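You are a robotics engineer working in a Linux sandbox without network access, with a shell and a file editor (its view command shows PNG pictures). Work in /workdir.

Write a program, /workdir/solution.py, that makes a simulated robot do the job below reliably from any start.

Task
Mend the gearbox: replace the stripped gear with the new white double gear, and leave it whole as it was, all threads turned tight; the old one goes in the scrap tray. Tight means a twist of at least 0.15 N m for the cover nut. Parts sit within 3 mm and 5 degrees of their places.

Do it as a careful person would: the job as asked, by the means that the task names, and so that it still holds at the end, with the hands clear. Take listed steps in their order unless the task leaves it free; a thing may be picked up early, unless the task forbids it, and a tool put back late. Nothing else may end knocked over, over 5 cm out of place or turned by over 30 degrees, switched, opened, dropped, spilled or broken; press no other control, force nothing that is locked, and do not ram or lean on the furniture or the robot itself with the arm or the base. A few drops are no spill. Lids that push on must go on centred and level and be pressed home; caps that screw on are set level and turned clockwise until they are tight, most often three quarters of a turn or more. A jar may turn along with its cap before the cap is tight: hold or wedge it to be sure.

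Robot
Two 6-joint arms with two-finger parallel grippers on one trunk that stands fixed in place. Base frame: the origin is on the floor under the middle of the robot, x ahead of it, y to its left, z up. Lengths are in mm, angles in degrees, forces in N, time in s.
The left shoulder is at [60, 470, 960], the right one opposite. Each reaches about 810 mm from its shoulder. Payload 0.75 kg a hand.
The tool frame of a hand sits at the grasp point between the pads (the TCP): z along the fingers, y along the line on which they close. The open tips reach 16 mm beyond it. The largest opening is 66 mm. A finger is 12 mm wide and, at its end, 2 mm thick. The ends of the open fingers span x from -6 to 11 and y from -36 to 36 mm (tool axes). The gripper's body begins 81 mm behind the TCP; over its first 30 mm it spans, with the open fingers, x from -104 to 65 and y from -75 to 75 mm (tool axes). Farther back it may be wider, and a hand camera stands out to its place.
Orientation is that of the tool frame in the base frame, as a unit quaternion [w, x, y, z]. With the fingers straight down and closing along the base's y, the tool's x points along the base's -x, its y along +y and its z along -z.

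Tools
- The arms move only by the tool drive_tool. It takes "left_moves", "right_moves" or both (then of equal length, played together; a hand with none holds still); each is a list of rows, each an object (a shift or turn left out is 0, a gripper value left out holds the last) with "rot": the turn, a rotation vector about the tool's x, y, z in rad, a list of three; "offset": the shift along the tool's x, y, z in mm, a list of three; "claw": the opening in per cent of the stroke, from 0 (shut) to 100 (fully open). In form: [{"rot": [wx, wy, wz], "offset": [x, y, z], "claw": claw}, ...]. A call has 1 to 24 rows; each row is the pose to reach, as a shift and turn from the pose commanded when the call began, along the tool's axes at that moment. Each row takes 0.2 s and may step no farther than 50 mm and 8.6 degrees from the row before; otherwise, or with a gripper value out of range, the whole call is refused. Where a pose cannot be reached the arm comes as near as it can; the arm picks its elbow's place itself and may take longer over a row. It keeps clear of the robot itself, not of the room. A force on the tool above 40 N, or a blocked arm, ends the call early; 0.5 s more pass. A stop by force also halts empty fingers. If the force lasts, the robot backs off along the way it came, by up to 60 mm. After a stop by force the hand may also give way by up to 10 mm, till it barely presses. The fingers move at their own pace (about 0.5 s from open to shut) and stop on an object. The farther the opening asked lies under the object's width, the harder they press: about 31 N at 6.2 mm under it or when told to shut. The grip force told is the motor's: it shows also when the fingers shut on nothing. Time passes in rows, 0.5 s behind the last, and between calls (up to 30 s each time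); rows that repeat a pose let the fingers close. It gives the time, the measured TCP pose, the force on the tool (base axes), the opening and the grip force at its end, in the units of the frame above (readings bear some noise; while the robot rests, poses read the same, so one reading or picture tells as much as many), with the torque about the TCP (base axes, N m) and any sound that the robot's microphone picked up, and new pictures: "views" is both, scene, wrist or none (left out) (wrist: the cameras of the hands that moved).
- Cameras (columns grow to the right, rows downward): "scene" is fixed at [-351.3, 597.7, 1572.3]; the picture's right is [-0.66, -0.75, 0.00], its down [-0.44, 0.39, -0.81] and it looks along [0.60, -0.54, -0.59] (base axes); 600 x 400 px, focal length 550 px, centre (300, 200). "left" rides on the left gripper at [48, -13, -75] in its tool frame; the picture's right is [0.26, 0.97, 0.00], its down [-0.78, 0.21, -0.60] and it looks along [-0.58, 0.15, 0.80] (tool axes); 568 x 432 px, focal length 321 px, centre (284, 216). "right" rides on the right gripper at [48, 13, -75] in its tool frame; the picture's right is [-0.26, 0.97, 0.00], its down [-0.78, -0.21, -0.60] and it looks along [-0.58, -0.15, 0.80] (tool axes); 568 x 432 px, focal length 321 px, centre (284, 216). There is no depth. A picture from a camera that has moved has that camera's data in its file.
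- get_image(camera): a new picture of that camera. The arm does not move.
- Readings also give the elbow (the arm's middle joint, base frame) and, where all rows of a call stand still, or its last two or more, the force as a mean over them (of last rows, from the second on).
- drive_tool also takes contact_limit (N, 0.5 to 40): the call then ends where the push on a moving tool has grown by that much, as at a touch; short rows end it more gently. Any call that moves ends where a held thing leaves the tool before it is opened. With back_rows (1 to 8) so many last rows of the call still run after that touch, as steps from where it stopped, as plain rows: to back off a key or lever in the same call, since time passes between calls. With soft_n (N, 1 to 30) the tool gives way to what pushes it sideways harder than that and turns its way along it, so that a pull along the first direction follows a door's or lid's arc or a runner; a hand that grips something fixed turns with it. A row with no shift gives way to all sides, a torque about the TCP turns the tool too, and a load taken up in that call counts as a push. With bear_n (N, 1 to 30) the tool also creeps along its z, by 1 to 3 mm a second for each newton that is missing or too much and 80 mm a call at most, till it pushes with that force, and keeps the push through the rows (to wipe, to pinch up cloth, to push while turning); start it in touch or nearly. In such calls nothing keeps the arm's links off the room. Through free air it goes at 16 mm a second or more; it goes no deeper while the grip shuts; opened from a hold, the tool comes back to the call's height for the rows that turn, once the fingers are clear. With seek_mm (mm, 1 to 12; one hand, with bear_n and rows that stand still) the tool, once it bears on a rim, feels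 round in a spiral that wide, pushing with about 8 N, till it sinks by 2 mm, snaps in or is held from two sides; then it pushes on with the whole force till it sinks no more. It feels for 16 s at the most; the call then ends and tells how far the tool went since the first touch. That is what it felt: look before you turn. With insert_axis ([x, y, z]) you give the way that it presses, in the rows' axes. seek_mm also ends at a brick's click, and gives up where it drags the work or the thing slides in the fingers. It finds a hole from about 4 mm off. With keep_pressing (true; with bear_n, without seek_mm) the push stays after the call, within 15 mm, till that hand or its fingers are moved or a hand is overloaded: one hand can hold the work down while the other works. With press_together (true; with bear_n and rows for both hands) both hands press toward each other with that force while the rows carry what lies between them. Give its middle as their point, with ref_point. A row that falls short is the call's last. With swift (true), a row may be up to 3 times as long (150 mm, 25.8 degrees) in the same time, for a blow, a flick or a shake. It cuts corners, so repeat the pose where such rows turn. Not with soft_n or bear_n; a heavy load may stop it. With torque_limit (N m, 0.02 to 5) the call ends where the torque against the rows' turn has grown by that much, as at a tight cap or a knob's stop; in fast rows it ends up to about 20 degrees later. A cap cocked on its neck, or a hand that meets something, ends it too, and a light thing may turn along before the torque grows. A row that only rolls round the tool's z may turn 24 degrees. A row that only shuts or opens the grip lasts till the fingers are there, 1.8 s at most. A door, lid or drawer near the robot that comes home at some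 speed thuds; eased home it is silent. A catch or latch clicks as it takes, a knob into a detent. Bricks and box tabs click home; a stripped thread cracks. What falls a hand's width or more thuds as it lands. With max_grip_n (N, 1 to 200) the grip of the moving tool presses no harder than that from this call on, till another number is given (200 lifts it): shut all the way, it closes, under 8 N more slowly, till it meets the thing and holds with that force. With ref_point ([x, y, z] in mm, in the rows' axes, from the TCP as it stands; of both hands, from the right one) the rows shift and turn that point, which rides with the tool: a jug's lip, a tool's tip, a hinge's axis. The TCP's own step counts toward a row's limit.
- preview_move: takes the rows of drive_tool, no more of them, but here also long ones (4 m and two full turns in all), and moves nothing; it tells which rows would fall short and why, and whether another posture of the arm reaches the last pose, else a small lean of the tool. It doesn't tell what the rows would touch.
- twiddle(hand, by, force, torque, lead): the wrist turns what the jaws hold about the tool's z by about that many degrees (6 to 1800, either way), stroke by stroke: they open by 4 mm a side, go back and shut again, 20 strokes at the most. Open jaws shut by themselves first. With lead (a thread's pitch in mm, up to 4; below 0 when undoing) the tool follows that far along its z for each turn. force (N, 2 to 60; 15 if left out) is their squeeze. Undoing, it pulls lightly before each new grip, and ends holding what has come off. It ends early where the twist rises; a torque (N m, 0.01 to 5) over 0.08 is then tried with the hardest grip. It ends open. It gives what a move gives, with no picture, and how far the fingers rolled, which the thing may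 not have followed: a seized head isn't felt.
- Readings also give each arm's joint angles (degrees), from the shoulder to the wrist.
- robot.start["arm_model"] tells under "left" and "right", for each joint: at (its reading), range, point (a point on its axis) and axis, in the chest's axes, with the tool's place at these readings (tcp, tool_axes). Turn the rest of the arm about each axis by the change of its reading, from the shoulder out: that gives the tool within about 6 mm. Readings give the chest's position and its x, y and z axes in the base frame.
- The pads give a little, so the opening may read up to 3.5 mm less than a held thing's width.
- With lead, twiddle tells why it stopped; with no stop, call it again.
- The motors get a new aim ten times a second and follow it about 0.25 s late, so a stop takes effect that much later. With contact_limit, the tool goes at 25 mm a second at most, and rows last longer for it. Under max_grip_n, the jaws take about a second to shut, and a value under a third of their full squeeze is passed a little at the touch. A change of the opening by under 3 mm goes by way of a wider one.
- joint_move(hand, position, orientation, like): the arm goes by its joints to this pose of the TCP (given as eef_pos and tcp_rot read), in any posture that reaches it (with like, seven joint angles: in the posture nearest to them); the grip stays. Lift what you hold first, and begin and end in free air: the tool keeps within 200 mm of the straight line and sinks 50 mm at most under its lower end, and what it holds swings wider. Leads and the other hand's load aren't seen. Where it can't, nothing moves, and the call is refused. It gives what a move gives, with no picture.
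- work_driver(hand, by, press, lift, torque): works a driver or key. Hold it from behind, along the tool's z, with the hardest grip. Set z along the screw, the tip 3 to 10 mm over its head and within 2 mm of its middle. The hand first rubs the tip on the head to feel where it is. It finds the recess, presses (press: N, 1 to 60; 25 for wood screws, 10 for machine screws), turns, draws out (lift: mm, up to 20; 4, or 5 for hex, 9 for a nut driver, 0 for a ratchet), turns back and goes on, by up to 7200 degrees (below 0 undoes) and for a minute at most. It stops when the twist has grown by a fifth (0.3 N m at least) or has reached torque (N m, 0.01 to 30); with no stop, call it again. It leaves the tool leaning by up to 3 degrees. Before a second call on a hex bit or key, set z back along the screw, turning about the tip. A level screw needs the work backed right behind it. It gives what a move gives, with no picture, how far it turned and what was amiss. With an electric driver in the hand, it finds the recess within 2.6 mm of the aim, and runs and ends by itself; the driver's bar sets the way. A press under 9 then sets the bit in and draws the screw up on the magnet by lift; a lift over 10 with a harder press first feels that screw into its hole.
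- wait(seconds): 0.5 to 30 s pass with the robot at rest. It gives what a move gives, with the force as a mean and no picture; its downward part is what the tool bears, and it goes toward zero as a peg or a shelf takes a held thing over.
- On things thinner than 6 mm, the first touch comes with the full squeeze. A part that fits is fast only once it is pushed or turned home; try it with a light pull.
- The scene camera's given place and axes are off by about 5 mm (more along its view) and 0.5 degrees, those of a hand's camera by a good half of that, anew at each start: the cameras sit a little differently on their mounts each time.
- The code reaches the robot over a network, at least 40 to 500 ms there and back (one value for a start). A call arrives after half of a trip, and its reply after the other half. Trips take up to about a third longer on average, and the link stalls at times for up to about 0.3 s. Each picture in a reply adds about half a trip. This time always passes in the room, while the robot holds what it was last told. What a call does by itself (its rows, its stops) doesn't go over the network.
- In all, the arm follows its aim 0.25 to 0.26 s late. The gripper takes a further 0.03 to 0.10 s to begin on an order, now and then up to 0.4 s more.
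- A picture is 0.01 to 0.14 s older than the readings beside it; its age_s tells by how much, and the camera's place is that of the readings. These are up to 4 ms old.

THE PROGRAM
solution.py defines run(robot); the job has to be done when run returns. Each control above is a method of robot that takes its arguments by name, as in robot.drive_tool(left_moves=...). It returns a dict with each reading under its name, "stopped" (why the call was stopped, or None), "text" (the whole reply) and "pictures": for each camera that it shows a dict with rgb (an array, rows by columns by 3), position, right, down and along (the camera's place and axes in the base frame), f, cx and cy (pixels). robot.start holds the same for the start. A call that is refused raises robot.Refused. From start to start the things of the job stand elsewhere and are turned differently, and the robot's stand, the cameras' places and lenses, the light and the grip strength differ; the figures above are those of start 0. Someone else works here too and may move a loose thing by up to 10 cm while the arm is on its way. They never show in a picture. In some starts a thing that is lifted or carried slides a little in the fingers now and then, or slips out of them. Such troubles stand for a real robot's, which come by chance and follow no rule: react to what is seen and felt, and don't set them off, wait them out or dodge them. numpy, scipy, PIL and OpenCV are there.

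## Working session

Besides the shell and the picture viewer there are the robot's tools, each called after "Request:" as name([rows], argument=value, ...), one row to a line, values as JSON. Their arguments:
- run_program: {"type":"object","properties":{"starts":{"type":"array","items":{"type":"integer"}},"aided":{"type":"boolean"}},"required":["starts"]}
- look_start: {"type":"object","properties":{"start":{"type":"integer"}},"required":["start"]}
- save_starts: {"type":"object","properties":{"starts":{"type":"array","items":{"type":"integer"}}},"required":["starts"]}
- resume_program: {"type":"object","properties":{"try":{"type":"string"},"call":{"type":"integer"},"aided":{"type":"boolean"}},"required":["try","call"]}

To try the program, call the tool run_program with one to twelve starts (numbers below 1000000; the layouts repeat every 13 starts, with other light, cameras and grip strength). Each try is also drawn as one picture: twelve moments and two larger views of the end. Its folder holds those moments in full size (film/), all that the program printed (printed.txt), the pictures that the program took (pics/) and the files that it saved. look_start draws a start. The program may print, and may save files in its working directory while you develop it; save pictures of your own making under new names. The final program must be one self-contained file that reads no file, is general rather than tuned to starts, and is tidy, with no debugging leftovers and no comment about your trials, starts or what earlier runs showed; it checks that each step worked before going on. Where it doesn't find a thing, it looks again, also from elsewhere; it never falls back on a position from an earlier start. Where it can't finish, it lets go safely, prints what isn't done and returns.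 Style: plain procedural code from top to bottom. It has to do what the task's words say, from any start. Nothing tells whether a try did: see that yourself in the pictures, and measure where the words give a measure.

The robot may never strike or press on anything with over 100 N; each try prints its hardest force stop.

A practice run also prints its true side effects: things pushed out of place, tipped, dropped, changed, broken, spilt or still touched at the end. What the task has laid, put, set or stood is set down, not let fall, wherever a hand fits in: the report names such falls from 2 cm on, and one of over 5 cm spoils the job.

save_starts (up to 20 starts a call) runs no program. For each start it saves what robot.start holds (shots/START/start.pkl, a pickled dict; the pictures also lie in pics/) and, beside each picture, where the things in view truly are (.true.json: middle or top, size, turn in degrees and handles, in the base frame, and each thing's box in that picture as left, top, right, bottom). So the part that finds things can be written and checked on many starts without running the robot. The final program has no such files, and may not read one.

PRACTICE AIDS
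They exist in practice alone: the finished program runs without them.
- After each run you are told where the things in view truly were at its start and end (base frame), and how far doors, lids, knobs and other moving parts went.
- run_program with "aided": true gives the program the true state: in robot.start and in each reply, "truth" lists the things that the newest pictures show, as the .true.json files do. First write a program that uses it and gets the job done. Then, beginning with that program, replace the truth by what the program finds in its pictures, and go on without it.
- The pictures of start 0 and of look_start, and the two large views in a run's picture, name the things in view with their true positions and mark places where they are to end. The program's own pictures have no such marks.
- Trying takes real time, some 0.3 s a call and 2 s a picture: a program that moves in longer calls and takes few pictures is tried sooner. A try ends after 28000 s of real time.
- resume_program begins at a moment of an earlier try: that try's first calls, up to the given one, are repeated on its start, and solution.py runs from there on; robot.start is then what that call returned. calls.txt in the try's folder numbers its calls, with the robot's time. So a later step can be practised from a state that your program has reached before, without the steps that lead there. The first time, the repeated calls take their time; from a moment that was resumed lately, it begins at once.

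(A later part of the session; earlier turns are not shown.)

```bash
cd /workdir && cat dev/mk.sh && wc -l dev/*.py && cat dev/core.py
```

```text
#!/bin/sh
cd /workdir; cat dev/core.py dev/models.py dev/find.py dev/motion.py dev/see.py dev/job.py "$@" > solution.py; python -m py_compile solution.py && echo built; python -m pyflakes solution.py 2>/dev/null
    11 dev/an1.py
    15 dev/an2.py
    13 dev/an3.py
    39 dev/an4.py
    30 dev/an5.py
    17 dev/an6.py
    27 dev/an7.py
    28 dev/ba.py
   235 dev/core.py
    15 dev/crop.py
    16 dev/crp.py
    13 dev/draw.py
    11 dev/ds.py
    21 dev/ev.py
    28 dev/ex1.py
    27 dev/ex10.py
    30 dev/ex11.py
    30 dev/ex2.py
    26 dev/ex3.py
    16 dev/ex4.py
    34 dev/ex5.py
    27 dev/ex6.py
    23 dev/ex7.py
   110 dev/ex8.py
    35 dev/ex9.py
   124 dev/find.py
   517 dev/job.py
    24 dev/kin.py
     7 dev/lab.py
    39 dev/lib0.py
    17 dev/logs.py
   108 dev/mock.py
    90 dev/models.py
    13 dev/mont.py
   259 dev/motion.py
    73 dev/motion0.py
   214 dev/see.py
     6 dev/sub.py
    80 dev/trace.py
    11 dev/v1.py
  2459 total
import cv2
import numpy as np
from scipy.ndimage import gaussian_filter, gaussian_filter1d, map_coordinates
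from scipy.spatial.transform import Rotation

TABLE = 720.0
DOWN = np.diag([-1.0, 1.0, -1.0])
STATE = {}


# ---------------------------------------------------------------- geometry

def turn(vector):
    return Rotation.from_rotvec(vector).as_matrix()


def turn_vector(R):
    return Rotation.from_matrix(R).as_rotvec()


def frame(p=(0, 0, 0), R=np.eye(3)):
    T = np.eye(4)
    T[:3, :3], T[:3, 3] = R, p
    return T


def shift(x=0.0, y=0.0, z=0.0):
    return frame((x, y, z))


def spin(degrees):
    return frame(R=turn([0, 0, np.radians(degrees)]))


def inv(T):
    return np.linalg.inv(T)


def apply(T, points):
    return np.asarray(points, float) @ T[:3, :3].T + T[:3, 3]


def step(x):
    return frame(x[:3], turn(x[3:]))


def unstep(T):
    return np.r_[T[:3, 3], turn_vector(T[:3, :3])]


def heading(T):
    return np.degrees(np.arctan2(T[1, 0], T[0, 0]))


def wrap(degrees, period=360.0):
    return (degrees + period / 2) % period - period / 2


def apart(A, B):
    return np.hypot(*(A[:2, 3] - B[:2, 3]))


def about(point, R):
    return frame(point) @ frame(R=R) @ inv(frame(point))


def upright(T, z):
    return shift(T[0, 3], T[1, 3], z) @ spin(heading(T))


def read_pose(reply, hand):
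    w, x, y, z = reply[hand + "_tcp_rot"]
    return frame(reply[hand + "_eef_pos"], Rotation.from_quat([x, y, z, w]).as_matrix())


# ---------------------------------------------------------------- pictures

def make_view(picture):
    axes = np.array([picture["right"], picture["down"], picture["along"]]).T
    rgb = np.asarray(picture["rgb"], float)
    smooth = gaussian_filter(rgb, (0.6, 0.6, 0))
    return {"pose": frame(picture["position"], Rotation.from_matrix(axes).as_matrix()),
            "f": picture["f"], "centre": np.array([picture["cx"], picture["cy"]]) - 0.5, "rgb": smooth,
            "light": np.log(smooth.mean(2) + 25),
            "red": 2.5 * (smooth[..., 0] - smooth[..., 2]) / (smooth[..., 0] + smooth[..., 2] + 40),
            "free": np.ones(rgb.shape[:2], np.uint8), "haze": np.ones(rgb.shape[:2], np.float32)}


def project(view, points):
    c = apply(inv(view["pose"]), points)
    return c[..., :2] / np.maximum(c[..., 2:], 1.0) * view["f"] + view["centre"]


def sample(image, pixels, outside=0.0):
    return map_coordinates(image, [pixels[..., 1], pixels[..., 0]], order=1, cval=outside, output=float)


def finger_points(width, side):
    shape = np.array([[9, 0, 16], [-1.4, 0, 16], [8.3, 2.2, 16], [-1.4, 2, 16], [17, 0, -40], [-18, 0, -40],
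                      [20, 25, -40], [-18, 25, -40], [20, 0, -58], [-26, 0, -58], [22, 34, -58], [-26, 34, -58.0]])
    return (shape + [0, width / 2, 0]) * [1, side, 1]


def hull_of(view, points):
    return cv2.convexHull(np.clip(project(view, points), -3000, 3000).astype(np.int32))


def hide(view, points, margin=3):
    hull = hull_of(view, points)
    cv2.fillConvexPoly(view["free"], hull, 0)
    cv2.polylines(view["free"], [hull], True, 0, 2 * margin)


# ---------------------------------------------------------------- edge models
# An edge point is a row: place (3), direction (3; the body lies to its left seen from above), how much
# lighter and how much redder the outside is expected to be (0, 0: any contrast).

DARK, BRIGHT, GREY, RED, ANY = (1, 0), (-1, 0), (0, 1), (0, -1), (0, 0)


def edges(points, directions, look):
    points = np.asarray(points, float)
    return np.c_[points, np.broadcast_to(directions, points.shape), np.tile(look, (len(points), 1))]


def line(a, b, look, spacing=3.0):
    a, b = np.array(a, float), np.array(b, float)
    length = np.linalg.norm(b - a)
    count = max(2, int(length / spacing))
    return edges(a + np.outer((np.arange(count) + 0.5) / count, b - a), (b - a) / length, look)


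def circle(x, y, z, radius, look, count=24, first=0.0, span=2 * np.pi):
    a = first + span * (np.arange(count) + 0.5) / count
    out = np.c_[np.cos(a), np.sin(a), 0 * a]
    return edges(out * radius + [x, y, z], np.cross([0, 0, 1], out), look)


def rectangle(half_x, half_y, z, corner, look):
    x, y = half_x - corner, half_y - corner
    return np.vstack([line((half_x, -y, z), (half_x, y, z), look), line((x, half_y, z), (-x, half_y, z), look),
                      line((-half_x, y, z), (-half_x, -y, z), look), line((-x, -half_y, z), (x, -half_y, z), look)])


def cylinder(eye, x, y, radius, bottom, top, outline, rim, count=12):
    """The outline of an upright cylinder as seen from the eye, and the near rim of its top."""
    toward = np.arctan2(eye[1] - y, eye[0] - x)
    half = np.arccos(min(1.0, radius / np.hypot(eye[0] - x, eye[1] - y)))
    parts = [circle(x, y, top, radius, outline, count, toward + half, 2 * np.pi - 2 * half)]
    if half > 0.5:
        parts += [circle(x, y, top, radius, rim, count, toward - half, 2 * half),
                  circle(x, y, bottom, radius, outline, count, toward - half, 2 * half)]
        for side, (a, b) in ((1, (bottom, top)), (-1, (top, bottom))):
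            u, v = x + radius * np.cos(toward + side * half), y + radius * np.sin(toward + side * half)
            parts.append(line((u, v, a), (u, v, b), outline))
    return np.vstack(parts)


def unhidden(model, eye, solids):
    """Drops the edge points that lie behind one of the upright cylinders (x, y, radius, bottom, top)."""
    P = model[:, :3]
    keep = np.ones(len(P), bool)
    for x, y, radius, bottom, top in solids:
        for z in np.linspace(bottom, top, int((top - bottom) / 2) + 2):
            hit = P[:, :2] + (eye[:2] - P[:, :2]) * ((z - P[:, 2]) / (eye[2] - P[:, 2]))[:, None]
            keep &= (P[:, 2] > z - 0.5) | (np.hypot(hit[:, 0] - x, hit[:, 1] - y) > radius)
    return model[keep]


def edge_profiles(view, T, model, reach):
    """Edge strength across each visible edge point, and how the point moves across with the body's pose."""
    P = model[:, :3]
    at = project(view, apply(T, P))
    along = project(view, apply(T, P + 0.5 * model[:, 3:6])) - at
    length = np.linalg.norm(along, axis=1)
    seen = (sample(view["free"], at) > 0.9) & (length > 0.3 * np.median(length))
    model, P, at, along = model[seen], P[seen], at[seen], along[seen] / length[seen, None]
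    across = np.c_[-along[:, 1], along[:, 0]]
    offsets = np.arange(-reach, reach + 0.01, 0.5)
    spots = at[:, None] + np.arange(-reach - 1, reach + 1.01, 0.5)[:, None] * across[:, None]
    rise = []
    for name in ("light", "red"):
        value = sum(sample(view[name], spots + k * along[:, None]) for k in (-1, 0, 1)) / 3
        rise.append(value[:, 4:] - value[:, :-4])
    free = sample(view["free"], spots) > 0.9
    look = model[:, 6:8]
    strength = np.where(look.any(1)[:, None], look[:, :1] * rise[0] + look[:, 1:] * rise[1], np.hypot(*rise))
    strength = np.maximum(strength, 0) * (free[:, 4:] & free[:, :-4]) * sample(view["haze"], spots[:, 2:-2])
    size = [0.1] * 3 + [0.001] * 3
    slopes = [((project(view, apply(T @ step(np.eye(6)[k] * size[k]), P)) - at) * across).sum(1) / size[k]
              for k in range(6)]
    return offsets, strength, np.array(slopes).T, model


def fit(view, T, build, spread):
    """Fits an edge model to a picture. build(eye) gives the model; spread is the doubt about T in the body's axes
    (mm and degrees). Returns the pose, the share of the visible points that lie on an edge, and their number.
    The share is marked down unless the edges hold the body both lengthwise and crosswise."""
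    sigma = np.r_[spread[:3], np.radians(spread[3:])]
    guess = T
    scale = view["f"] / np.linalg.norm(T[:3, 3] - view["pose"][:3, 3])
    reach = int(np.clip(2.5 * scale * max(spread[:2]) + 4, 6, 45))
    offsets, strength, slopes, model = edge_profiles(view, T, build(apply(inv(T), view["pose"][:3, 3])), reach)
    if len(slopes) < 12:
        return T, 0.0, 0
    gain = gaussian_filter1d(strength / (strength + 0.08), 1.5, axis=1)
    gain -= gain.mean(1, keepdims=True)
    random = np.random.default_rng(0)
    tries = random.normal(size=(3000, 6)) * sigma
    for _ in range(7):
        index = np.clip(np.rint(2 * (tries @ slopes.T + reach)).astype(int), 0, len(offsets) - 1)
        score = gain[np.arange(len(slopes)), index].sum(1) - 0.5 * ((tries / sigma) ** 2).sum(1)
        kept = tries[np.argsort(-score)[:40]]
        mixed = kept[random.integers(40, size=(3, 1000))]
        tries = np.vstack([kept, mixed[0] + 0.5 * (mixed[1] - mixed[2])])
    T = T @ step(kept[0])
    for tolerance in (2.5, 1.8, 1.2, 1.0):
        offsets, strength, slopes, model = edge_profiles(view, T, build(apply(inv(T), view["pose"][:3, 3])), 5)
        if len(slopes) < 12:
            return guess, 0.0, 0
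        inner = strength[:, 1:-1]
        peaks = (inner >= strength[:, :-2]) & (inner > strength[:, 2:])
        bend = np.minimum(strength[:, :-2] - 2 * inner + strength[:, 2:], -1e-9)
        places = offsets[1:-1] + 0.25 * np.clip((strength[:, :-2] - strength[:, 2:]) / bend, -2, 2)
        worth = peaks * inner ** 2 / (inner ** 2 + 0.05 ** 2)
        x, before = np.zeros(6), unstep(inv(guess) @ T)
        for _ in range(5):
            weight = worth * np.exp(-0.5 * ((places - (slopes @ x)[:, None]) / tolerance) ** 2)
            pick = np.arange(len(slopes)), weight.argmax(1)
            weighted = slopes.T * weight[pick] / 0.8 ** 2
            x = np.linalg.solve(weighted @ slopes + np.diag(sigma ** -2.0), weighted @ places[pick] - before / sigma ** 2)
        T = T @ step(x)
    STATE["last_fit"] = (model, weight[pick], slopes)
    telling = slopes[:, :2] ** 2
    return T, min(weight[pick].mean(), *(1.4 * weight[pick] @ telling / telling.sum(0))), len(slopes)
```

```bash
cd /workdir && cat dev/models.py dev/find.py
```

```text
# ---------------------------------------------------------------- the parts
# Gearbox frame: origin in the middle of the plate's top, x toward the blue gear's end, z up.
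# Loose parts have their origin in the middle of their underside.

PLATE = TABLE + 45.0
STUD_X, MIDDLE_X, BLUE_X, PINION_X = 76.0, -6.0, 32.0, -44.0
COVER_TOP, HUB_TOP, SHAFT_TOP, STUD_TOP = 44.5, 35.6, 42.0, 53.0
SEATS = {"left nut": (-STUD_X, COVER_TOP), "right nut": (STUD_X, COVER_TOP), "cover": (0.0, COVER_TOP - 8),
         "blue gear": (BLUE_X, 11.6), "stripped gear": (MIDDLE_X, 0.6), "white gear": (MIDDLE_X, 0.6)}
HEIGHTS = {"nut": 14.1, "cover": 8.0, "blue gear": 24.0, "stripped gear": 35.0, "white gear": 35.0, "tray": 28.0}


def kind(name):
    return "nut" if name.endswith("nut") else name


def nut_edges(eye, x=0.0, z=0.0):
    return np.vstack([cylinder(eye, x, 0, 10.45, z + 3.9, z + 14.1, DARK, BRIGHT, 16),
                      circle(x, 0, z + 14.1, 3.1, DARK, 10)])


def gear_edges(eye, height):
    tooth = np.array([[25.2, -1.55, 10], [27.0, -0.95, 10], [27.9, 0, 10], [27.0, 0.95, 10], [25.2, 1.55, 10]])
    ways = np.array([[0.98, 0.2, 0], [0.9, 0.43, 0], [0, 1, 0], [-0.9, 0.43, 0], [-0.98, 0.2, 0]])
    wheel = np.vstack([edges(apply(spin(a), tooth), apply(spin(a), ways), ANY) for a in np.arange(26) * 360 / 26])
    solids = [(0, 0, 9.5, 10, height)] + [(0, 0, 13.5, 10, 22)] * (height > 30)
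    return np.vstack([unhidden(wheel, eye, solids), circle(0, 0, height, 8.9, ANY, 36),
                      circle(0, 0, height, 3.3, DARK, 20)])


def outline(eye, top, bottom):
    """The outline of a flat body, given its upper and lower rim: the lower one where that faces the eye."""
    near = [((eye - rim[:, :3]) * np.cross(rim[:, 3:6], [0, 0, 1])).sum(1) > 0 for rim in (top, bottom)]
    return np.vstack([top[~near[0]], bottom[near[1]]])


def cover_outline(eye, z):
    return outline(eye, rectangle(88, 22, z + 8, 8, ANY), rectangle(88, 22, z, 8, ANY))


def cover_edges(eye):
    holes = [circle(x, 0, 8, 3.4, ANY, 12) for x in (-STUD_X, MIDDLE_X, BLUE_X, STUD_X)]
    return np.vstack([cover_outline(eye, 0)] + holes)


def box_edges(eye):
    fitted = STATE["fitted"]
    model = [rectangle(88.2, 36.1, 0, 4, GREY)]
    solids = [(PINION_X, 0, 14, 1, 13)]
    for name in ("left nut", "right nut"):
        x = SEATS[name][0]
        solids.append((x, 0, 5.5, 0, 36))
        if name in fitted:
            z = COVER_TOP + STATE["slack"][name]
            model.append(nut_edges(eye, x, z))
            solids.append((x, 0, 9.9, z + 4.5, z + 13.5))
        else:
            model.append(pin_edges(eye, x, COVER_TOP if "cover" in fitted else 38, STUD_TOP - 1.5))
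    if "cover" in fitted:
        model.append(cover_outline(eye, COVER_TOP - 8))
    for x, names in ((MIDDLE_X, {"stripped gear", "white gear"}), (BLUE_X, {"blue gear"})):
        if names & fitted:
            z = SEATS[min(names)][1]
            solids.append((x, 0, 28, z, z + 10))
        if "cover" not in fitted:
            model.append(pin_edges(eye, x, HUB_TOP if names & fitted else 14, SHAFT_TOP - 1.2))
            model += [circle(x, 0, HUB_TOP, 8.9, ANY)] * len(names & fitted)
    return unhidden(np.vstack(model), eye, solids)


def pin_edges(eye, x, bottom, top):
    return cylinder(eye, x, 0, 3.0, bottom, top, ANY, ANY, 6)


def part_edges(name, eye):
    if name == "gearbox":
        return box_edges(eye)
    if name == "tray":
        return outline(eye, rectangle(47.6, 57.6, 28, 8, RED), rectangle(47, 57, 0, 8, RED))
    if name == "cover":
        return cover_edges(eye)
    return nut_edges(eye) if kind(name) == "nut" else gear_edges(eye, HEIGHTS[name])


def finger_edges(width):
    corners = np.array([[11.66, 8.75, 0], [8.31, 2.23, 16], [9, 0, 16], [-1.4, 0, 16], [-6, 0, 0]]) + [0, width / 2, 0]
    return np.vstack([line(*(corners * [1, side, 1])[[a, b][::side]], DARK, 1.0)
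                      for side in (1, -1) for a, b in ((0, 1), (2, 3), (3, 4))])


# ---------------------------------------------------------------- finding things in a picture

def ramp(value, low, high):
    return np.clip((value - low) / (high - low), 0, 1)


def colour_map(view, colour):
    """How much each pixel has that colour, from 0 to 1."""
    logs = np.log(view["rgb"] + 12)
    warm, yellow, light = logs[..., 0] - logs[..., 1], logs[..., 1] - logs[..., 2], logs.mean(2)
    wood = ramp(warm, 0.16, 0.24) * ramp(warm, 0.68, 0.58) * ramp(warm - yellow, -0.02, 0.05)
    light = light - np.average(light, weights=wood + 1e-6)
    return {"wood": wood, "grey": ramp(warm, 0.22, 0.08), "pale": ramp(warm, 0.4, 0.1),
            "white": ramp(warm, 0.22, 0.08) * ramp(light, -0.1, 0.3), "dark": ramp(light, -0.15, -0.6),
            "red": ramp(warm, 0.45, 0.7) * ramp(yellow, 0.45, 0.3), "blue": ramp(warm + yellow, 0.0, -0.3),
            "brass": ramp(yellow - warm, 0.0, 0.15)}[colour]


def from_above(view, image, xs, ys, z):
    """The image as it falls on the level z, and where that is in view."""
    pixels = project(view, np.dstack([*np.meshgrid(xs, ys, indexing="ij"), np.full((len(xs), len(ys)), z)]))
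    return sample(image, pixels), sample(view["free"], pixels) > 0.9


def ring(x, radius, count):
    return circle(x, 0, 0, radius, ANY, count)[:, :2]


def grid(us, vs):
    return np.array([(u, v) for u in us for v in vs], float)


def template(name):
    """The colours of a thing as (colour, height, weight, points), and the turns at which to try them."""
    if name == "gearbox":
        us = np.linspace(-80, 80, 9)
        around = np.vstack([grid(us, (-46, 46)), grid((-98, 98), (-24, 0, 24))])
        patches = [("grey", PLATE, 1.0, grid(us, (-29, 29))), ("grey", PLATE, -0.7, around)]
        for part in STATE["fitted"] & {"left nut", "right nut"}:
            patches.append(("dark", PLATE + 56, 0.3, ring(SEATS[part][0], 6, 4)))
        if "blue gear" in STATE["fitted"]:
            patches.append(("blue", PLATE + 22, 0.5, ring(BLUE_X, 18, 8)))
        if "cover" not in STATE["fitted"]:
            patches.append(("dark", PLATE + 10, 0.15, ring(PINION_X, 8, 4)))
        return patches, np.arange(-180, 180, 6)
    if name == "tray":
        around = np.vstack([grid((-64, 64), (-40, 0, 40)), grid((-30, 0, 30), (-74, 74))])
        inside = grid((-40, -14, 14, 40), (-50, -17, 17, 50))
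        return [("red", TABLE + 20, 1.0, inside), ("red", TABLE + 20, -0.8, around)], np.arange(-90, 90, 10)
    if name == "cover":
        us = np.linspace(-81, 81, 10)
        around = np.vstack([grid(us, (-29, 29)), grid((-95, 95), (-14, -5, 5, 14))])
        inside = np.vstack([grid(us, (-15, 15)), grid((-81, 81), (-12, -4, 4, 12))])
        return [("pale", TABLE + 4, 1.0, inside), ("pale", TABLE + 4, -1.0, around)], np.arange(-90, 90, 5)
    if kind(name) == "nut":
        return [("dark", TABLE + 9, 1.0, ring(0, 6, 8)), ("dark", TABLE + 9, -1.0, ring(0, 21, 12))], [0]
    colour = {"white gear": "white", "blue gear": "blue", "stripped gear": "brass"}[name]
    return [(colour, TABLE + 10, 1.0, ring(0, 20, 16)), (colour, TABLE + 8, -1.0, ring(0, 35, 20))], [0]


def candidates(view, name, centre, within, count):
    """The places near the centre that have the thing's colours, best first, as (score, pose)."""
    cell, border = (3.0, 40) if within > 200 else (2.0, 56)
    half = int(within / cell)
    xs, ys = (c + cell * np.arange(-half - border, half + border + 1) for c in centre[:2])
    patches, yaws = template(name)
    scores = np.zeros((len(yaws), 2 * half + 1, 2 * half + 1), np.float32)
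    for colour, z, weight, points in patches:
        value, seen = from_above(view, colour_map(view, colour), xs, ys, z)
        layer = (gaussian_filter((value - 0.5) * seen, 2.0 / cell) * weight / len(points)).astype(np.float32)
        for score, yaw in zip(scores, yaws):
            for i, j in np.rint(points @ spin(yaw)[:2, :2].T / cell).astype(int) + border:
                score += layer[i:i + 2 * half + 1, j:j + 2 * half + 1]
    peaks, found = scores.max(0), []
    for _ in range(count):
        i, j = np.unravel_index(peaks.argmax(), peaks.shape)
        place = shift(xs[i + border], ys[j + border], PLATE if name == "gearbox" else TABLE)
        found.append((float(peaks[i, j]), place @ spin(yaws[scores[:, i, j].argmax()])))
        cv2.circle(peaks, (int(j), int(i)), int(20 / cell), -9.0, -1)
    return found


def hide_part(view, name, T):
    """Masks what a held part hides. The milky cover does so only at its rim and holes, and dims the rest."""
    height = HEIGHTS[kind(name)]
    if name == "cover":
        cv2.fillConvexPoly(view["haze"], hull_of(view, apply(T, rectangle(88, 22, 4, 0, ANY)[:, :3])), 2.5)
        for us, vs in (((-88, 88), (22,)), ((-88, 88), (-22,)), ((88,), (-22, 22)), ((-88,), (-22, 22))):
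            hide(view, apply(T, [(u, v, z) for u in us for v in vs for z in (0, height)]), 3)
        solids = [(x, 3.4, height) for x in (-STUD_X, MIDDLE_X, BLUE_X, STUD_X)]
    else:
        solids = [(0, 11, height)] if kind(name) == "nut" else [(0, 28, 10), (0, 10, height)]
    for x, radius, top in solids:
        hide(view, apply(T, np.vstack([circle(x, 0, z, radius, ANY)[:, :3] for z in (0, top)])), 3)


def fit_thing(view, name, T, spread):
    """The pose of a thing near T and how well it shows there, from 0 to 1."""
    turn_doubt = 7 if "gear" in name.split() else 0.1 if kind(name) == "nut" else spread[3]
    T, share, count = fit(view, T, lambda eye: part_edges(name, eye),
                          (spread[0], spread[0], spread[1], spread[2], spread[2], turn_doubt))
    return T, share * min(1.0, count / (30 if kind(name) == "nut" else 50))


def best(fits):
    return max(fits, key=lambda item: item[1])


def locate(view, name, centre, within, least=0.62, tilt=0.5):
    """Searches a picture for a thing. Returns (merit, pose), or None."""
    found = []
    for score, guess in candidates(view, name, centre, within, 4):
        if score < (0.4 if name == "tray" else 0.15):
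            continue
        if name in ("gearbox", "cover") and name in STATE["where"]:
            guess = guess @ spin(180 * (abs(wrap(heading(guess) - heading(STATE["where"][name]))) > 90))
        guesses = [guess, guess @ spin(90)] if name == "tray" else [guess]
        T, share = best(fit_thing(view, name, P, (5 if name == "tray" else 3, 4, tilt, 3)) for P in guesses)
        twins = [P for other, P in STATE["where"].items() if other != name and kind(other) == kind(name)]
        if share > least and all(apart(T, P) > 15 for P in twins):
            found.append((score + share, T))
    return max(found, key=lambda item: item[0], default=None)
```

```bash
cd /workdir && cat dev/motion.py
```

```text
# ---------------------------------------------------------------- moving the arms
# Poses are given in a level world frame. Each arm keeps how its true pose differs from the one it reads (offset,
# lean), the pose it was last told in its own terms (aim), and how far that lies from it on the way down (lag).

HANDS = ("left", "right")
REACH = 586.0
HIGH = 915.0
WRIST = (0.0, 0.0, -200.0)
STILL = np.zeros(6)


class Failed(Exception):
    pass


def set_up_arms(start):
    chest = frame(start["chest position"], np.array(start["chest axes"]).T)
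    for hand in HANDS:
        read = read_pose(start, hand)
        view = make_view(start["pictures"][hand])
        fingers = fit(view, read, lambda eye: finger_edges(start[hand + "_width"]), (3, 3, 3, 0.1, 0.1, 0.1))[0]
        STATE[hand] = {"aim": read, "lag": STILL, "offset": np.zeros(3), "lean": np.zeros(3),
                       "holds": None, "lost": None,
                       "told mount": inv(read) @ view["pose"], "mount": inv(fingers) @ view["pose"],
                       "shoulder": apply(chest, start["arm_model"][hand]["point"][1])}


def side(hand):
    return 1 if hand == "left" else -1


def bearing(hand, P):
    out = P[:2, 3] - STATE[hand]["shoulder"][:2]
    return np.degrees(np.arctan2(out[1], out[0]))


def distance(hand, P):
    return apart(P, frame(STATE[hand]["shoulder"]))


def corrected(hand, T, way=1):
    """Takes a pose from the arm's own terms into the world's, or with way = -1 back."""
    lean = apply(spin(bearing(hand, T)), STATE[hand]["lean"])
    return frame(T[:3, 3] + way * STATE[hand]["offset"], turn(way * lean) @ T[:3, :3])


def tool(hand):
    return corrected(hand, read_pose(STATE["reply"], hand))


def held_pose(hand):
    return tool(hand) @ STATE[hand]["grip"]


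def width(hand):
    return STATE["reply"][hand + "_width"]


def push(hand):
    return STATE["reply"][hand + "_wrist_force"][2]


def roll(hand):
    return -side(hand) * STATE["reply"][hand + "_joint angles"][6]


def facing(T):
    """The direction in which a hand's camera looks, seen from above."""
    return np.degrees(np.arctan2(-T[0, 1], T[1, 1]))


def slant(T):
    return np.degrees(np.arccos(min(1.0, abs(T[2, 2]))))


def tool_pose(point, yaw, tilt=0.0, pad=(0, 0, 0)):
    """The pose that has the tool's point pad at the point, facing yaw, with the fingers leaning that way by tilt."""
    return frame(point) @ spin(yaw) @ frame(R=turn([0, -np.radians(tilt), 0]) @ DOWN) @ inv(frame(pad))


def stretch(hand, T):
    return np.linalg.norm(apply(corrected(hand, T, -1), WRIST) - STATE[hand]["shoulder"])


def raised(hand, T, z):
    """The pose at that height, drawn toward the shoulder as far as the arm's length demands."""
    T = shift(z=z - T[2, 3]) @ T
    back = frame(apply(spin(bearing(hand, T)), [-2, 0, 0]))
    while stretch(hand, T) > REACH + 8:
        T = back @ T
    return T


def send(hand, rows, **options):
    """Plays rows of (step, claw) and tells why they ended early, if they did."""
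    arm = STATE[hand]
    moves = [{"offset": x[:3].tolist(), "rot": x[3:].tolist(), **({} if claw is None else {"claw": claw})}
             for x, claw in rows]
    try:
        reply = STATE["reply"] = STATE["robot"].drive_tool(**{hand + "_moves": moves}, **options)
    except STATE["robot"].Refused as refusal:
        raise Failed(f"a move was refused: {refusal}")
    why = reply["stopped"] or ("out of reach" if "out of reach" in reply["text"] else None)
    read = read_pose(reply, hand)
    if why or "now the measured one" in reply["text"]:
        arm["aim"] = read
    else:
        arm["aim"] = arm["aim"] @ step(rows[-1][0])
        if "bear_n" in options:
            arm["aim"][2, 3] = read[2, 3] + arm["lag"][2] - options["bear_n"] / stiffness(hand)
    name = arm["holds"]
    if name and width(hand) < 12:
        arm.update(holds=None, lost=(name, upright(held_pose(hand), TABLE)))
        raise Failed(f"the {name} slipped out of the hand")
    return why


def follow(hand, aims, claw=None, pace=35.0, turn_pace=8.0, rest=0, **options):
    path, a = [], STATE[hand]["aim"]
    for b in aims:
        x = unstep(inv(a) @ b)
        count = int(np.ceil(max(1, np.linalg.norm(x[:3]) / pace, np.degrees(np.linalg.norm(x[3:])) / turn_pace)))
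        path += [a @ step(x * (k + 1) / count) for k in range(count)]
        a = b
    path += [a] * rest
    for k in range(0, len(path), 24):
        why = send(hand, [(unstep(inv(STATE[hand]["aim"]) @ T), claw) for T in path[k:k + 24]], **options)
        if why:
            return why
    return None


def aim_for(hand, goal):
    T, lag = corrected(hand, goal, -1), STATE[hand]["lag"]
    return frame(T[:3, 3] + lag[:3], turn(lag[3:]) @ T[:3, :3])


def descend(hand, *goals, **options):
    """Goes through the goals, the last leg leading down, and notes by how much the arm trails."""
    why = follow(hand, [aim_for(hand, goal) for goal in goals], **options)
    if why:
        raise Failed(f"the {hand} arm could not go on: {why}")
    aim, read = STATE[hand]["aim"], read_pose(STATE["reply"], hand)
    if push(hand) < 6:
        STATE[hand]["lag"] = np.r_[aim[:3, 3] - read[:3, 3], turn_vector(aim[:3, :3] @ read[:3, :3].T)]


def play(hand):
    """How far the aim must rise, after a way down, before the shoulder's friction lets the hand follow."""
    return 0.05 * distance(hand, tool(hand))


def stiffness(hand):
    return 1.3 * (560 / distance(hand, tool(hand))) ** 2


def trail(hand):
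    return STATE[hand]["aim"][2, 3] - read_pose(STATE["reply"], hand)[2, 3]


def eased(hand, above):
    """The aim, turned about the shoulder till it is that far above where the hand would begin to sink.
    The shoulder is the softest joint, so this changes the hand's push and leaves the other joints as they are."""
    arm = STATE[hand]
    depth = trail(hand) - arm["lag"][2] - above
    axis = apply(spin(bearing(hand, arm["aim"])), [0, 1, 0])
    return about(arm["shoulder"], turn(axis * depth / distance(hand, arm["aim"]))) @ arm["aim"]


def relax(hand):
    follow(hand, [eased(hand, 0.45 * play(hand))])


def press(hand, force):
    follow(hand, [eased(hand, -force / stiffness(hand))], pace=8)


def sink(hand, depth):
    """Lets the hand down a little, or till it touches, and takes the strain off the arm."""
    level = tool(hand)[2, 3] - depth
    for _ in range(3):
        follow(hand, [eased(hand, 0.8 * (level - tool(hand)[2, 3]))], pace=8)
        if push(hand) > 6:
            break
        STATE[hand]["lag"] = np.r_[STATE[hand]["lag"][:2], trail(hand), STATE[hand]["lag"][3:]]
        if tool(hand)[2, 3] < level + max(1.2, 0.3 * depth):
            break
    relax(hand)


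def lift(hand, height):
    here, taut = tool(hand), eased(hand, play(hand))
    follow(hand, [taut, frame(raised(hand, here, here[2, 3] + height)[:3, 3] - here[:3, 3]) @ taut], pace=10)


def nudge(hand, miss, swing):
    """Shifts the fingertips a little by the wrist, which follows small commands far better than the arm does."""
    aim = STATE[hand]["aim"]
    bend = turn(np.cross(aim[:3, 2], [miss[0], miss[1], 0]) / -WRIST[2])
    follow(hand, [about(apply(aim, WRIST), bend) @ aim @ spin(-swing)])


def lower(hand, goal):
    """Comes down to a goal nearby, from farther up if need be, so that the joints' friction acts the same way."""
    room = tool(hand)[2, 3] - goal[2, 3]
    if room < 10:
        lift(hand, 22 - room)
    descend(hand, goal, pace=15)


def settle(hand, goal, across, up, round_by=10.0):
    """Brings the hand to rest within so many millimetres and degrees of the goal, and tells whether that worked."""
    for leeway in (1, 1, 1, 1, 1.3, 1.3, 1.6, 1.6, 2, 2):
        here = tool(hand)
        miss, swing = goal[:3, 3] - here[:3, 3], wrap(facing(goal) - facing(here))
        askew = np.degrees(np.linalg.norm(np.cross(goal[:3, 2], here[:3, 2])))
        if not -9 < miss[2] < up * leeway or np.hypot(*miss[:2]) > 6 * leeway or askew > 2 * leeway or push(hand) > 8:
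            lower(hand, goal)
            relax(hand)
        elif miss[2] < -up * leeway:
            sink(hand, -miss[2])
        elif np.hypot(*miss[:2]) > across * leeway or abs(swing) > round_by * leeway:
            nudge(hand, miss, swing if abs(swing) > round_by else 0)
        else:
            return True
    return False


def travel(hand, goal, claw=None):
    """Goes up, across and down to a goal in free air."""
    here = tool(hand)
    swing = wrap(facing(goal) - bearing(hand, goal)) + roll(hand) + bearing(hand, goal) - bearing(hand, here)
    z = max(goal[2, 3] + 45, HIGH * (apart(here, goal) > 15 or abs(swing) > 140))
    way = [raised(hand, here, max(z, here[2, 3])), raised(hand, goal, z)]
    if abs(swing) > 140:
        middle = frame((way[0][:3, 3] + way[1][:3, 3]) / 2, (spin(swing / 2) @ way[0])[:3, :3])
        way.insert(1, raised(hand, middle, z))
    descend(hand, *way, raised(hand, goal, goal[2, 3]), claw=claw)


def set_claw(hand, claw):
    return send(hand, [(STILL, claw)])


def rolling(angle, claw=None, pace=23.9):
    count = max(1, int(np.ceil(abs(angle) / pace)))
    return [(np.r_[0, 0, 0, 0, 0, np.radians(angle) * (k + 1) / count], claw) for k in range(count)]


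def retire(hand):
    rest = tool_pose(STATE[hand]["shoulder"] * [1, 0.85, 1] + [210, 0, 40], 0)
    if np.linalg.norm(tool(hand)[:3, 3] - rest[:3, 3]) > 50:
        travel(hand, rest)


def make_room_for(hand):
    retire("left" if hand == "right" else "right")
```

```bash
cd /workdir && cat dev/see.py
```

```text
# ---------------------------------------------------------------- keeping track of things
# A spread is the doubt about a pose: sideways and in height (mm), in tilt and in turn (degrees).

NEAR, FAR, LOOSE = (2.0, 1.2, 0.15, 1.2), (5, 2.5, 0.15, 3), (3, 5, 2.5, 2)


def place_view(hand, view):
    if hand:
        view["tool"] = corrected(hand, view["read"])
        view["pose"] = view["tool"] @ STATE[hand]["mount"]
    return view


def look(hand):
    """A picture from a hand with the fingers and what they hold masked. It also shows how that sits in the hand."""
    arm = STATE[hand]
    view = make_view(STATE["robot"].get_image(camera=hand)["pictures"][hand])
    view["read"] = view["pose"] @ inv(arm["told mount"])
    place_view(hand, view)
    for finger in (1, -1):
        hide(view, apply(view["tool"], finger_points(width(hand), finger)))
    name = arm["holds"]
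    if name:
        for spread in ((1.5, 0.7, 0.4 if kind(name) == "nut" else 1.0, 0.7), (3, 3, 4, 2)):
            T, share = fit_thing(view, name, view["tool"] @ arm["grip"], spread)
            if share > 0.6:
                arm["grip"] = inv(view["tool"]) @ T
                break
        hide_part(view, name, view["tool"] @ arm["grip"])
    return view


def look_at_scene():
    return make_view(STATE["robot"].get_image(camera="scene")["pictures"]["scene"])


def record(name, T, view):
    """Notes where a thing stands. As its height is known, a gross error in depth is taken out along the view."""
    level = PLATE if name == "gearbox" else TABLE
    z = np.clip(T[2, 3], level - 4, level + 4)
    ray = T[:3, 3] - view["pose"][:3, 3]
    STATE["where"][name] = upright(frame(ray * (z - T[2, 3]) / ray[2]) @ T, z)


def sight(hand, name, spread=NEAR, view=None):
    """Looks at a thing that should be in view and tells whether it was."""
    view, known = view or look(hand), STATE["where"][name]
    least = 0.42 if STATE[hand]["holds"] == "cover" else 0.5
    T, share = fit_thing(view, name, known, spread)
    if share < least + 0.1 and spread == NEAR:
        T, share = best([(T, share), fit_thing(view, name, known, FAR)])
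    if share < 0.65 and name != "gearbox":
        found = locate(view, name, known[:3, 3], 120, 0.65)
        T, share = (found[1], 1.0) if found else (T, share)
    if share > least:
        record(name, T, view)
    return share > least


def viewpoint(hand, P, far):
    """A pose that has the place in view from that far, to one side of whatever the hand holds."""
    pad = (48 - 0.3 * far, -0.42 * far * side(hand) * bool(STATE[hand]["holds"]), 0.95 * far - 75)
    for tilt in range(0, 41, 5):
        T = tool_pose(np.maximum(P[:3, 3], [270, -999, 0]), bearing(hand, P), tilt, pad)
        if stretch(hand, T) < REACH - 10:
            break
    return T


def view_from_above(hand, P, far):
    make_room_for(hand)
    travel(hand, viewpoint(hand, P, far), None if STATE[hand]["holds"] else 100)
    return look(hand)


def search(hand, name):
    """Looks for a thing that is not where it was, from above that place and from around it."""
    last = STATE["where"][name]
    for x, y, within in ((0, 0, 190), (-70, 0, 190), (90, 0, 190), (0, 140, 190), (0, -140, 190), (-70, 0, 500)):
        view = view_from_above(hand, shift(x, y) @ last, 300)
        found = locate(view, name, last[:3, 3], within)
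        if not found and kind(name) != "nut":
            view = look_at_scene()
            found = locate(view, name, last[:3, 3], within)
        if found:
            return record(name, found[1], view)
    raise Failed(f"the {name} is nowhere to be seen")


def check(hand, name):
    """Looks at a thing that the hand has just left."""
    if not sight(hand, name, FAR):
        search(hand, name)


def visit(hand, name):
    """Takes a good look at a thing from above, following it if it has gone elsewhere."""
    for _ in range(3):
        known = STATE["where"][name]
        if not sight(hand, name, FAR, view_from_above(hand, known, 270)):
            search(hand, name)
        elif apart(known, STATE["where"][name]) < 35:
            return
    raise Failed(f"there is no good view of the {name}")


def expect(hand, name, spread=NEAR):
    """Like sight, but if someone has moved the thing, it is searched for and the step has to begin anew."""
    known = STATE["where"][name]
    in_view = sight(hand, name, spread)
    if not in_view:
        lift(hand, 30)
        search(hand, name)
    moved = apart(known, STATE["where"][name])
    if name == "gearbox" and moved > 20:
        STATE["home"] = upright(STATE["where"][name] @ inv(known) @ STATE["home"], PLATE)
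    if not in_view or moved > (45 if spread == FAR else 8):
        raise Failed(f"the {name} is not where it was")


def calibrate(hand):
    """The gearbox stands level at a known height, so close views of it tell how the arm's readings are off."""
    arm, views = STATE[hand], 0
    for far in (200, 165, 190, 230, 175, 210):
        box = STATE["where"]["gearbox"]
        view = view_from_above(hand, shift(z=35) @ box, far)
        found = locate(view, "gearbox", box[:3, 3], 120, 0.55, 2.5)
        if not found:
            search(hand, "gearbox")
            continue
        T, views = fit_thing(view, "gearbox", found[1], LOOSE)[0], views + 1
        lean = np.cross(T[:3, 2], [0, 0, 1])
        arm["lean"] = arm["lean"] + apply(spin(-bearing(hand, view["tool"])), lean) / min(views, 2)
        T = about(view["tool"][:3, 3], turn(lean)) @ T
        if views > 1 and np.degrees(np.linalg.norm(lean)) < 1:
            place = box if apart(box, T) < 25 else T
            arm["offset"] = np.r_[place[:2, 3], PLATE] - T[:3, 3]
            STATE["where"]["gearbox"] = upright(frame(arm["offset"]) @ T, PLATE)
            return
    raise Failed(f"the {hand} hand's pictures of the gearbox do not agree")


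def find_on_table(name, tilt=0.5):
    """Searches the survey's pictures. The scene camera's place for a thing sets the frame for the arms."""
    found = [(locate(place_view(hand, view), name, (450, 0), 420, tilt=tilt if hand else 0.5), hand, view)
             for hand, view in STATE["views"]]
    found = sorted(((*item, hand, view) for item, hand, view in found if item), key=lambda item: -item[0])
    for _, T, _, view in sorted(found, key=lambda item: name == "gearbox" and item[2] is not None):
        if apart(T, found[0][1]) < 60:
            record(name, T, view)
            return True
    return False


def survey():
    """Finds the gearbox, the new gear and the tray, and keeps the pictures as a map of the table."""
    for x, y in ((280, 200), (380, 120), (300, 330)):
        for hand in sorted(HANDS, key=lambda h: tool(h)[1, 3] * side(h)):
            for tilt in (20, 0):
                follow(hand, [aim_for(hand, tool_pose([x, side(hand) * y, 1040], 0, tilt))], claw=100)
                STATE["views"].append((hand, look(hand)))
            retire(hand)
        STATE["views"].append((None, look_at_scene()))
        if "gearbox" not in STATE["where"]:
            if not find_on_table("gearbox", 2.0):
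                continue
            for hand in HANDS[::-1]:
                calibrate(hand)
            STATE["home"] = STATE["where"]["gearbox"]
        if all([name in STATE["where"] or find_on_table(name) for name in ("white gear", "tray")]):
            return
        for hand in HANDS:
            retire(hand)
    raise Failed("could not find the gearbox, the white gear and the tray")


# ---------------------------------------------------------------- room on the table

MAP_X, MAP_Y, CELL = np.arange(120.0, 700, 4), np.arange(-640.0, 640, 4), 4.0


def footprint(name):
    half = {"gearbox": (88, 36), "tray": (50, 60), "cover": (88, 22)}.get(name)
    if half:
        return grid(np.linspace(-half[0], half[0], 9), np.linspace(-half[1], half[1], 3))
    return ring(0, 11 if kind(name) == "nut" else 28, 12)


def cells(P, points):
    return np.rint((points @ P[:2, :2].T + P[:2, 3] - [MAP_X[0], MAP_Y[0]]) / CELL).astype(np.int32)


def bare_wood():
    bare = np.zeros((len(MAP_X), len(MAP_Y)), np.uint8)
    for hand, view in STATE["views"]:
        wood, seen = from_above(place_view(hand, view), colour_map(view, "wood"), MAP_X, MAP_Y, TABLE)
        bare |= cv2.erode(((wood > 0.4) & seen).astype(np.uint8), np.ones((3, 3), np.uint8))
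    return cv2.morphologyEx(bare, cv2.MORPH_CLOSE, np.ones((2, 2), np.uint8))


def clearance(free, ignored):
    """For each cell, the distance to the nearest one that is not free or lies under a known thing."""
    free = free.copy()
    for name, P in list(STATE["where"].items()) + STATE["blocked"]:
        if name != ignored:
            cv2.fillConvexPoly(free, cv2.convexHull(cells(P, footprint(name))[:, ::-1].copy()), 0)
    return CELL * cv2.distanceTransform(np.pad(free, 1), cv2.DIST_L2, 5)[1:-1, 1:-1]


def room_at(room, P, points):
    i, j = np.clip(cells(P, points), 0, np.array(room.shape) - 1).T
    return room[i, j].min()
```

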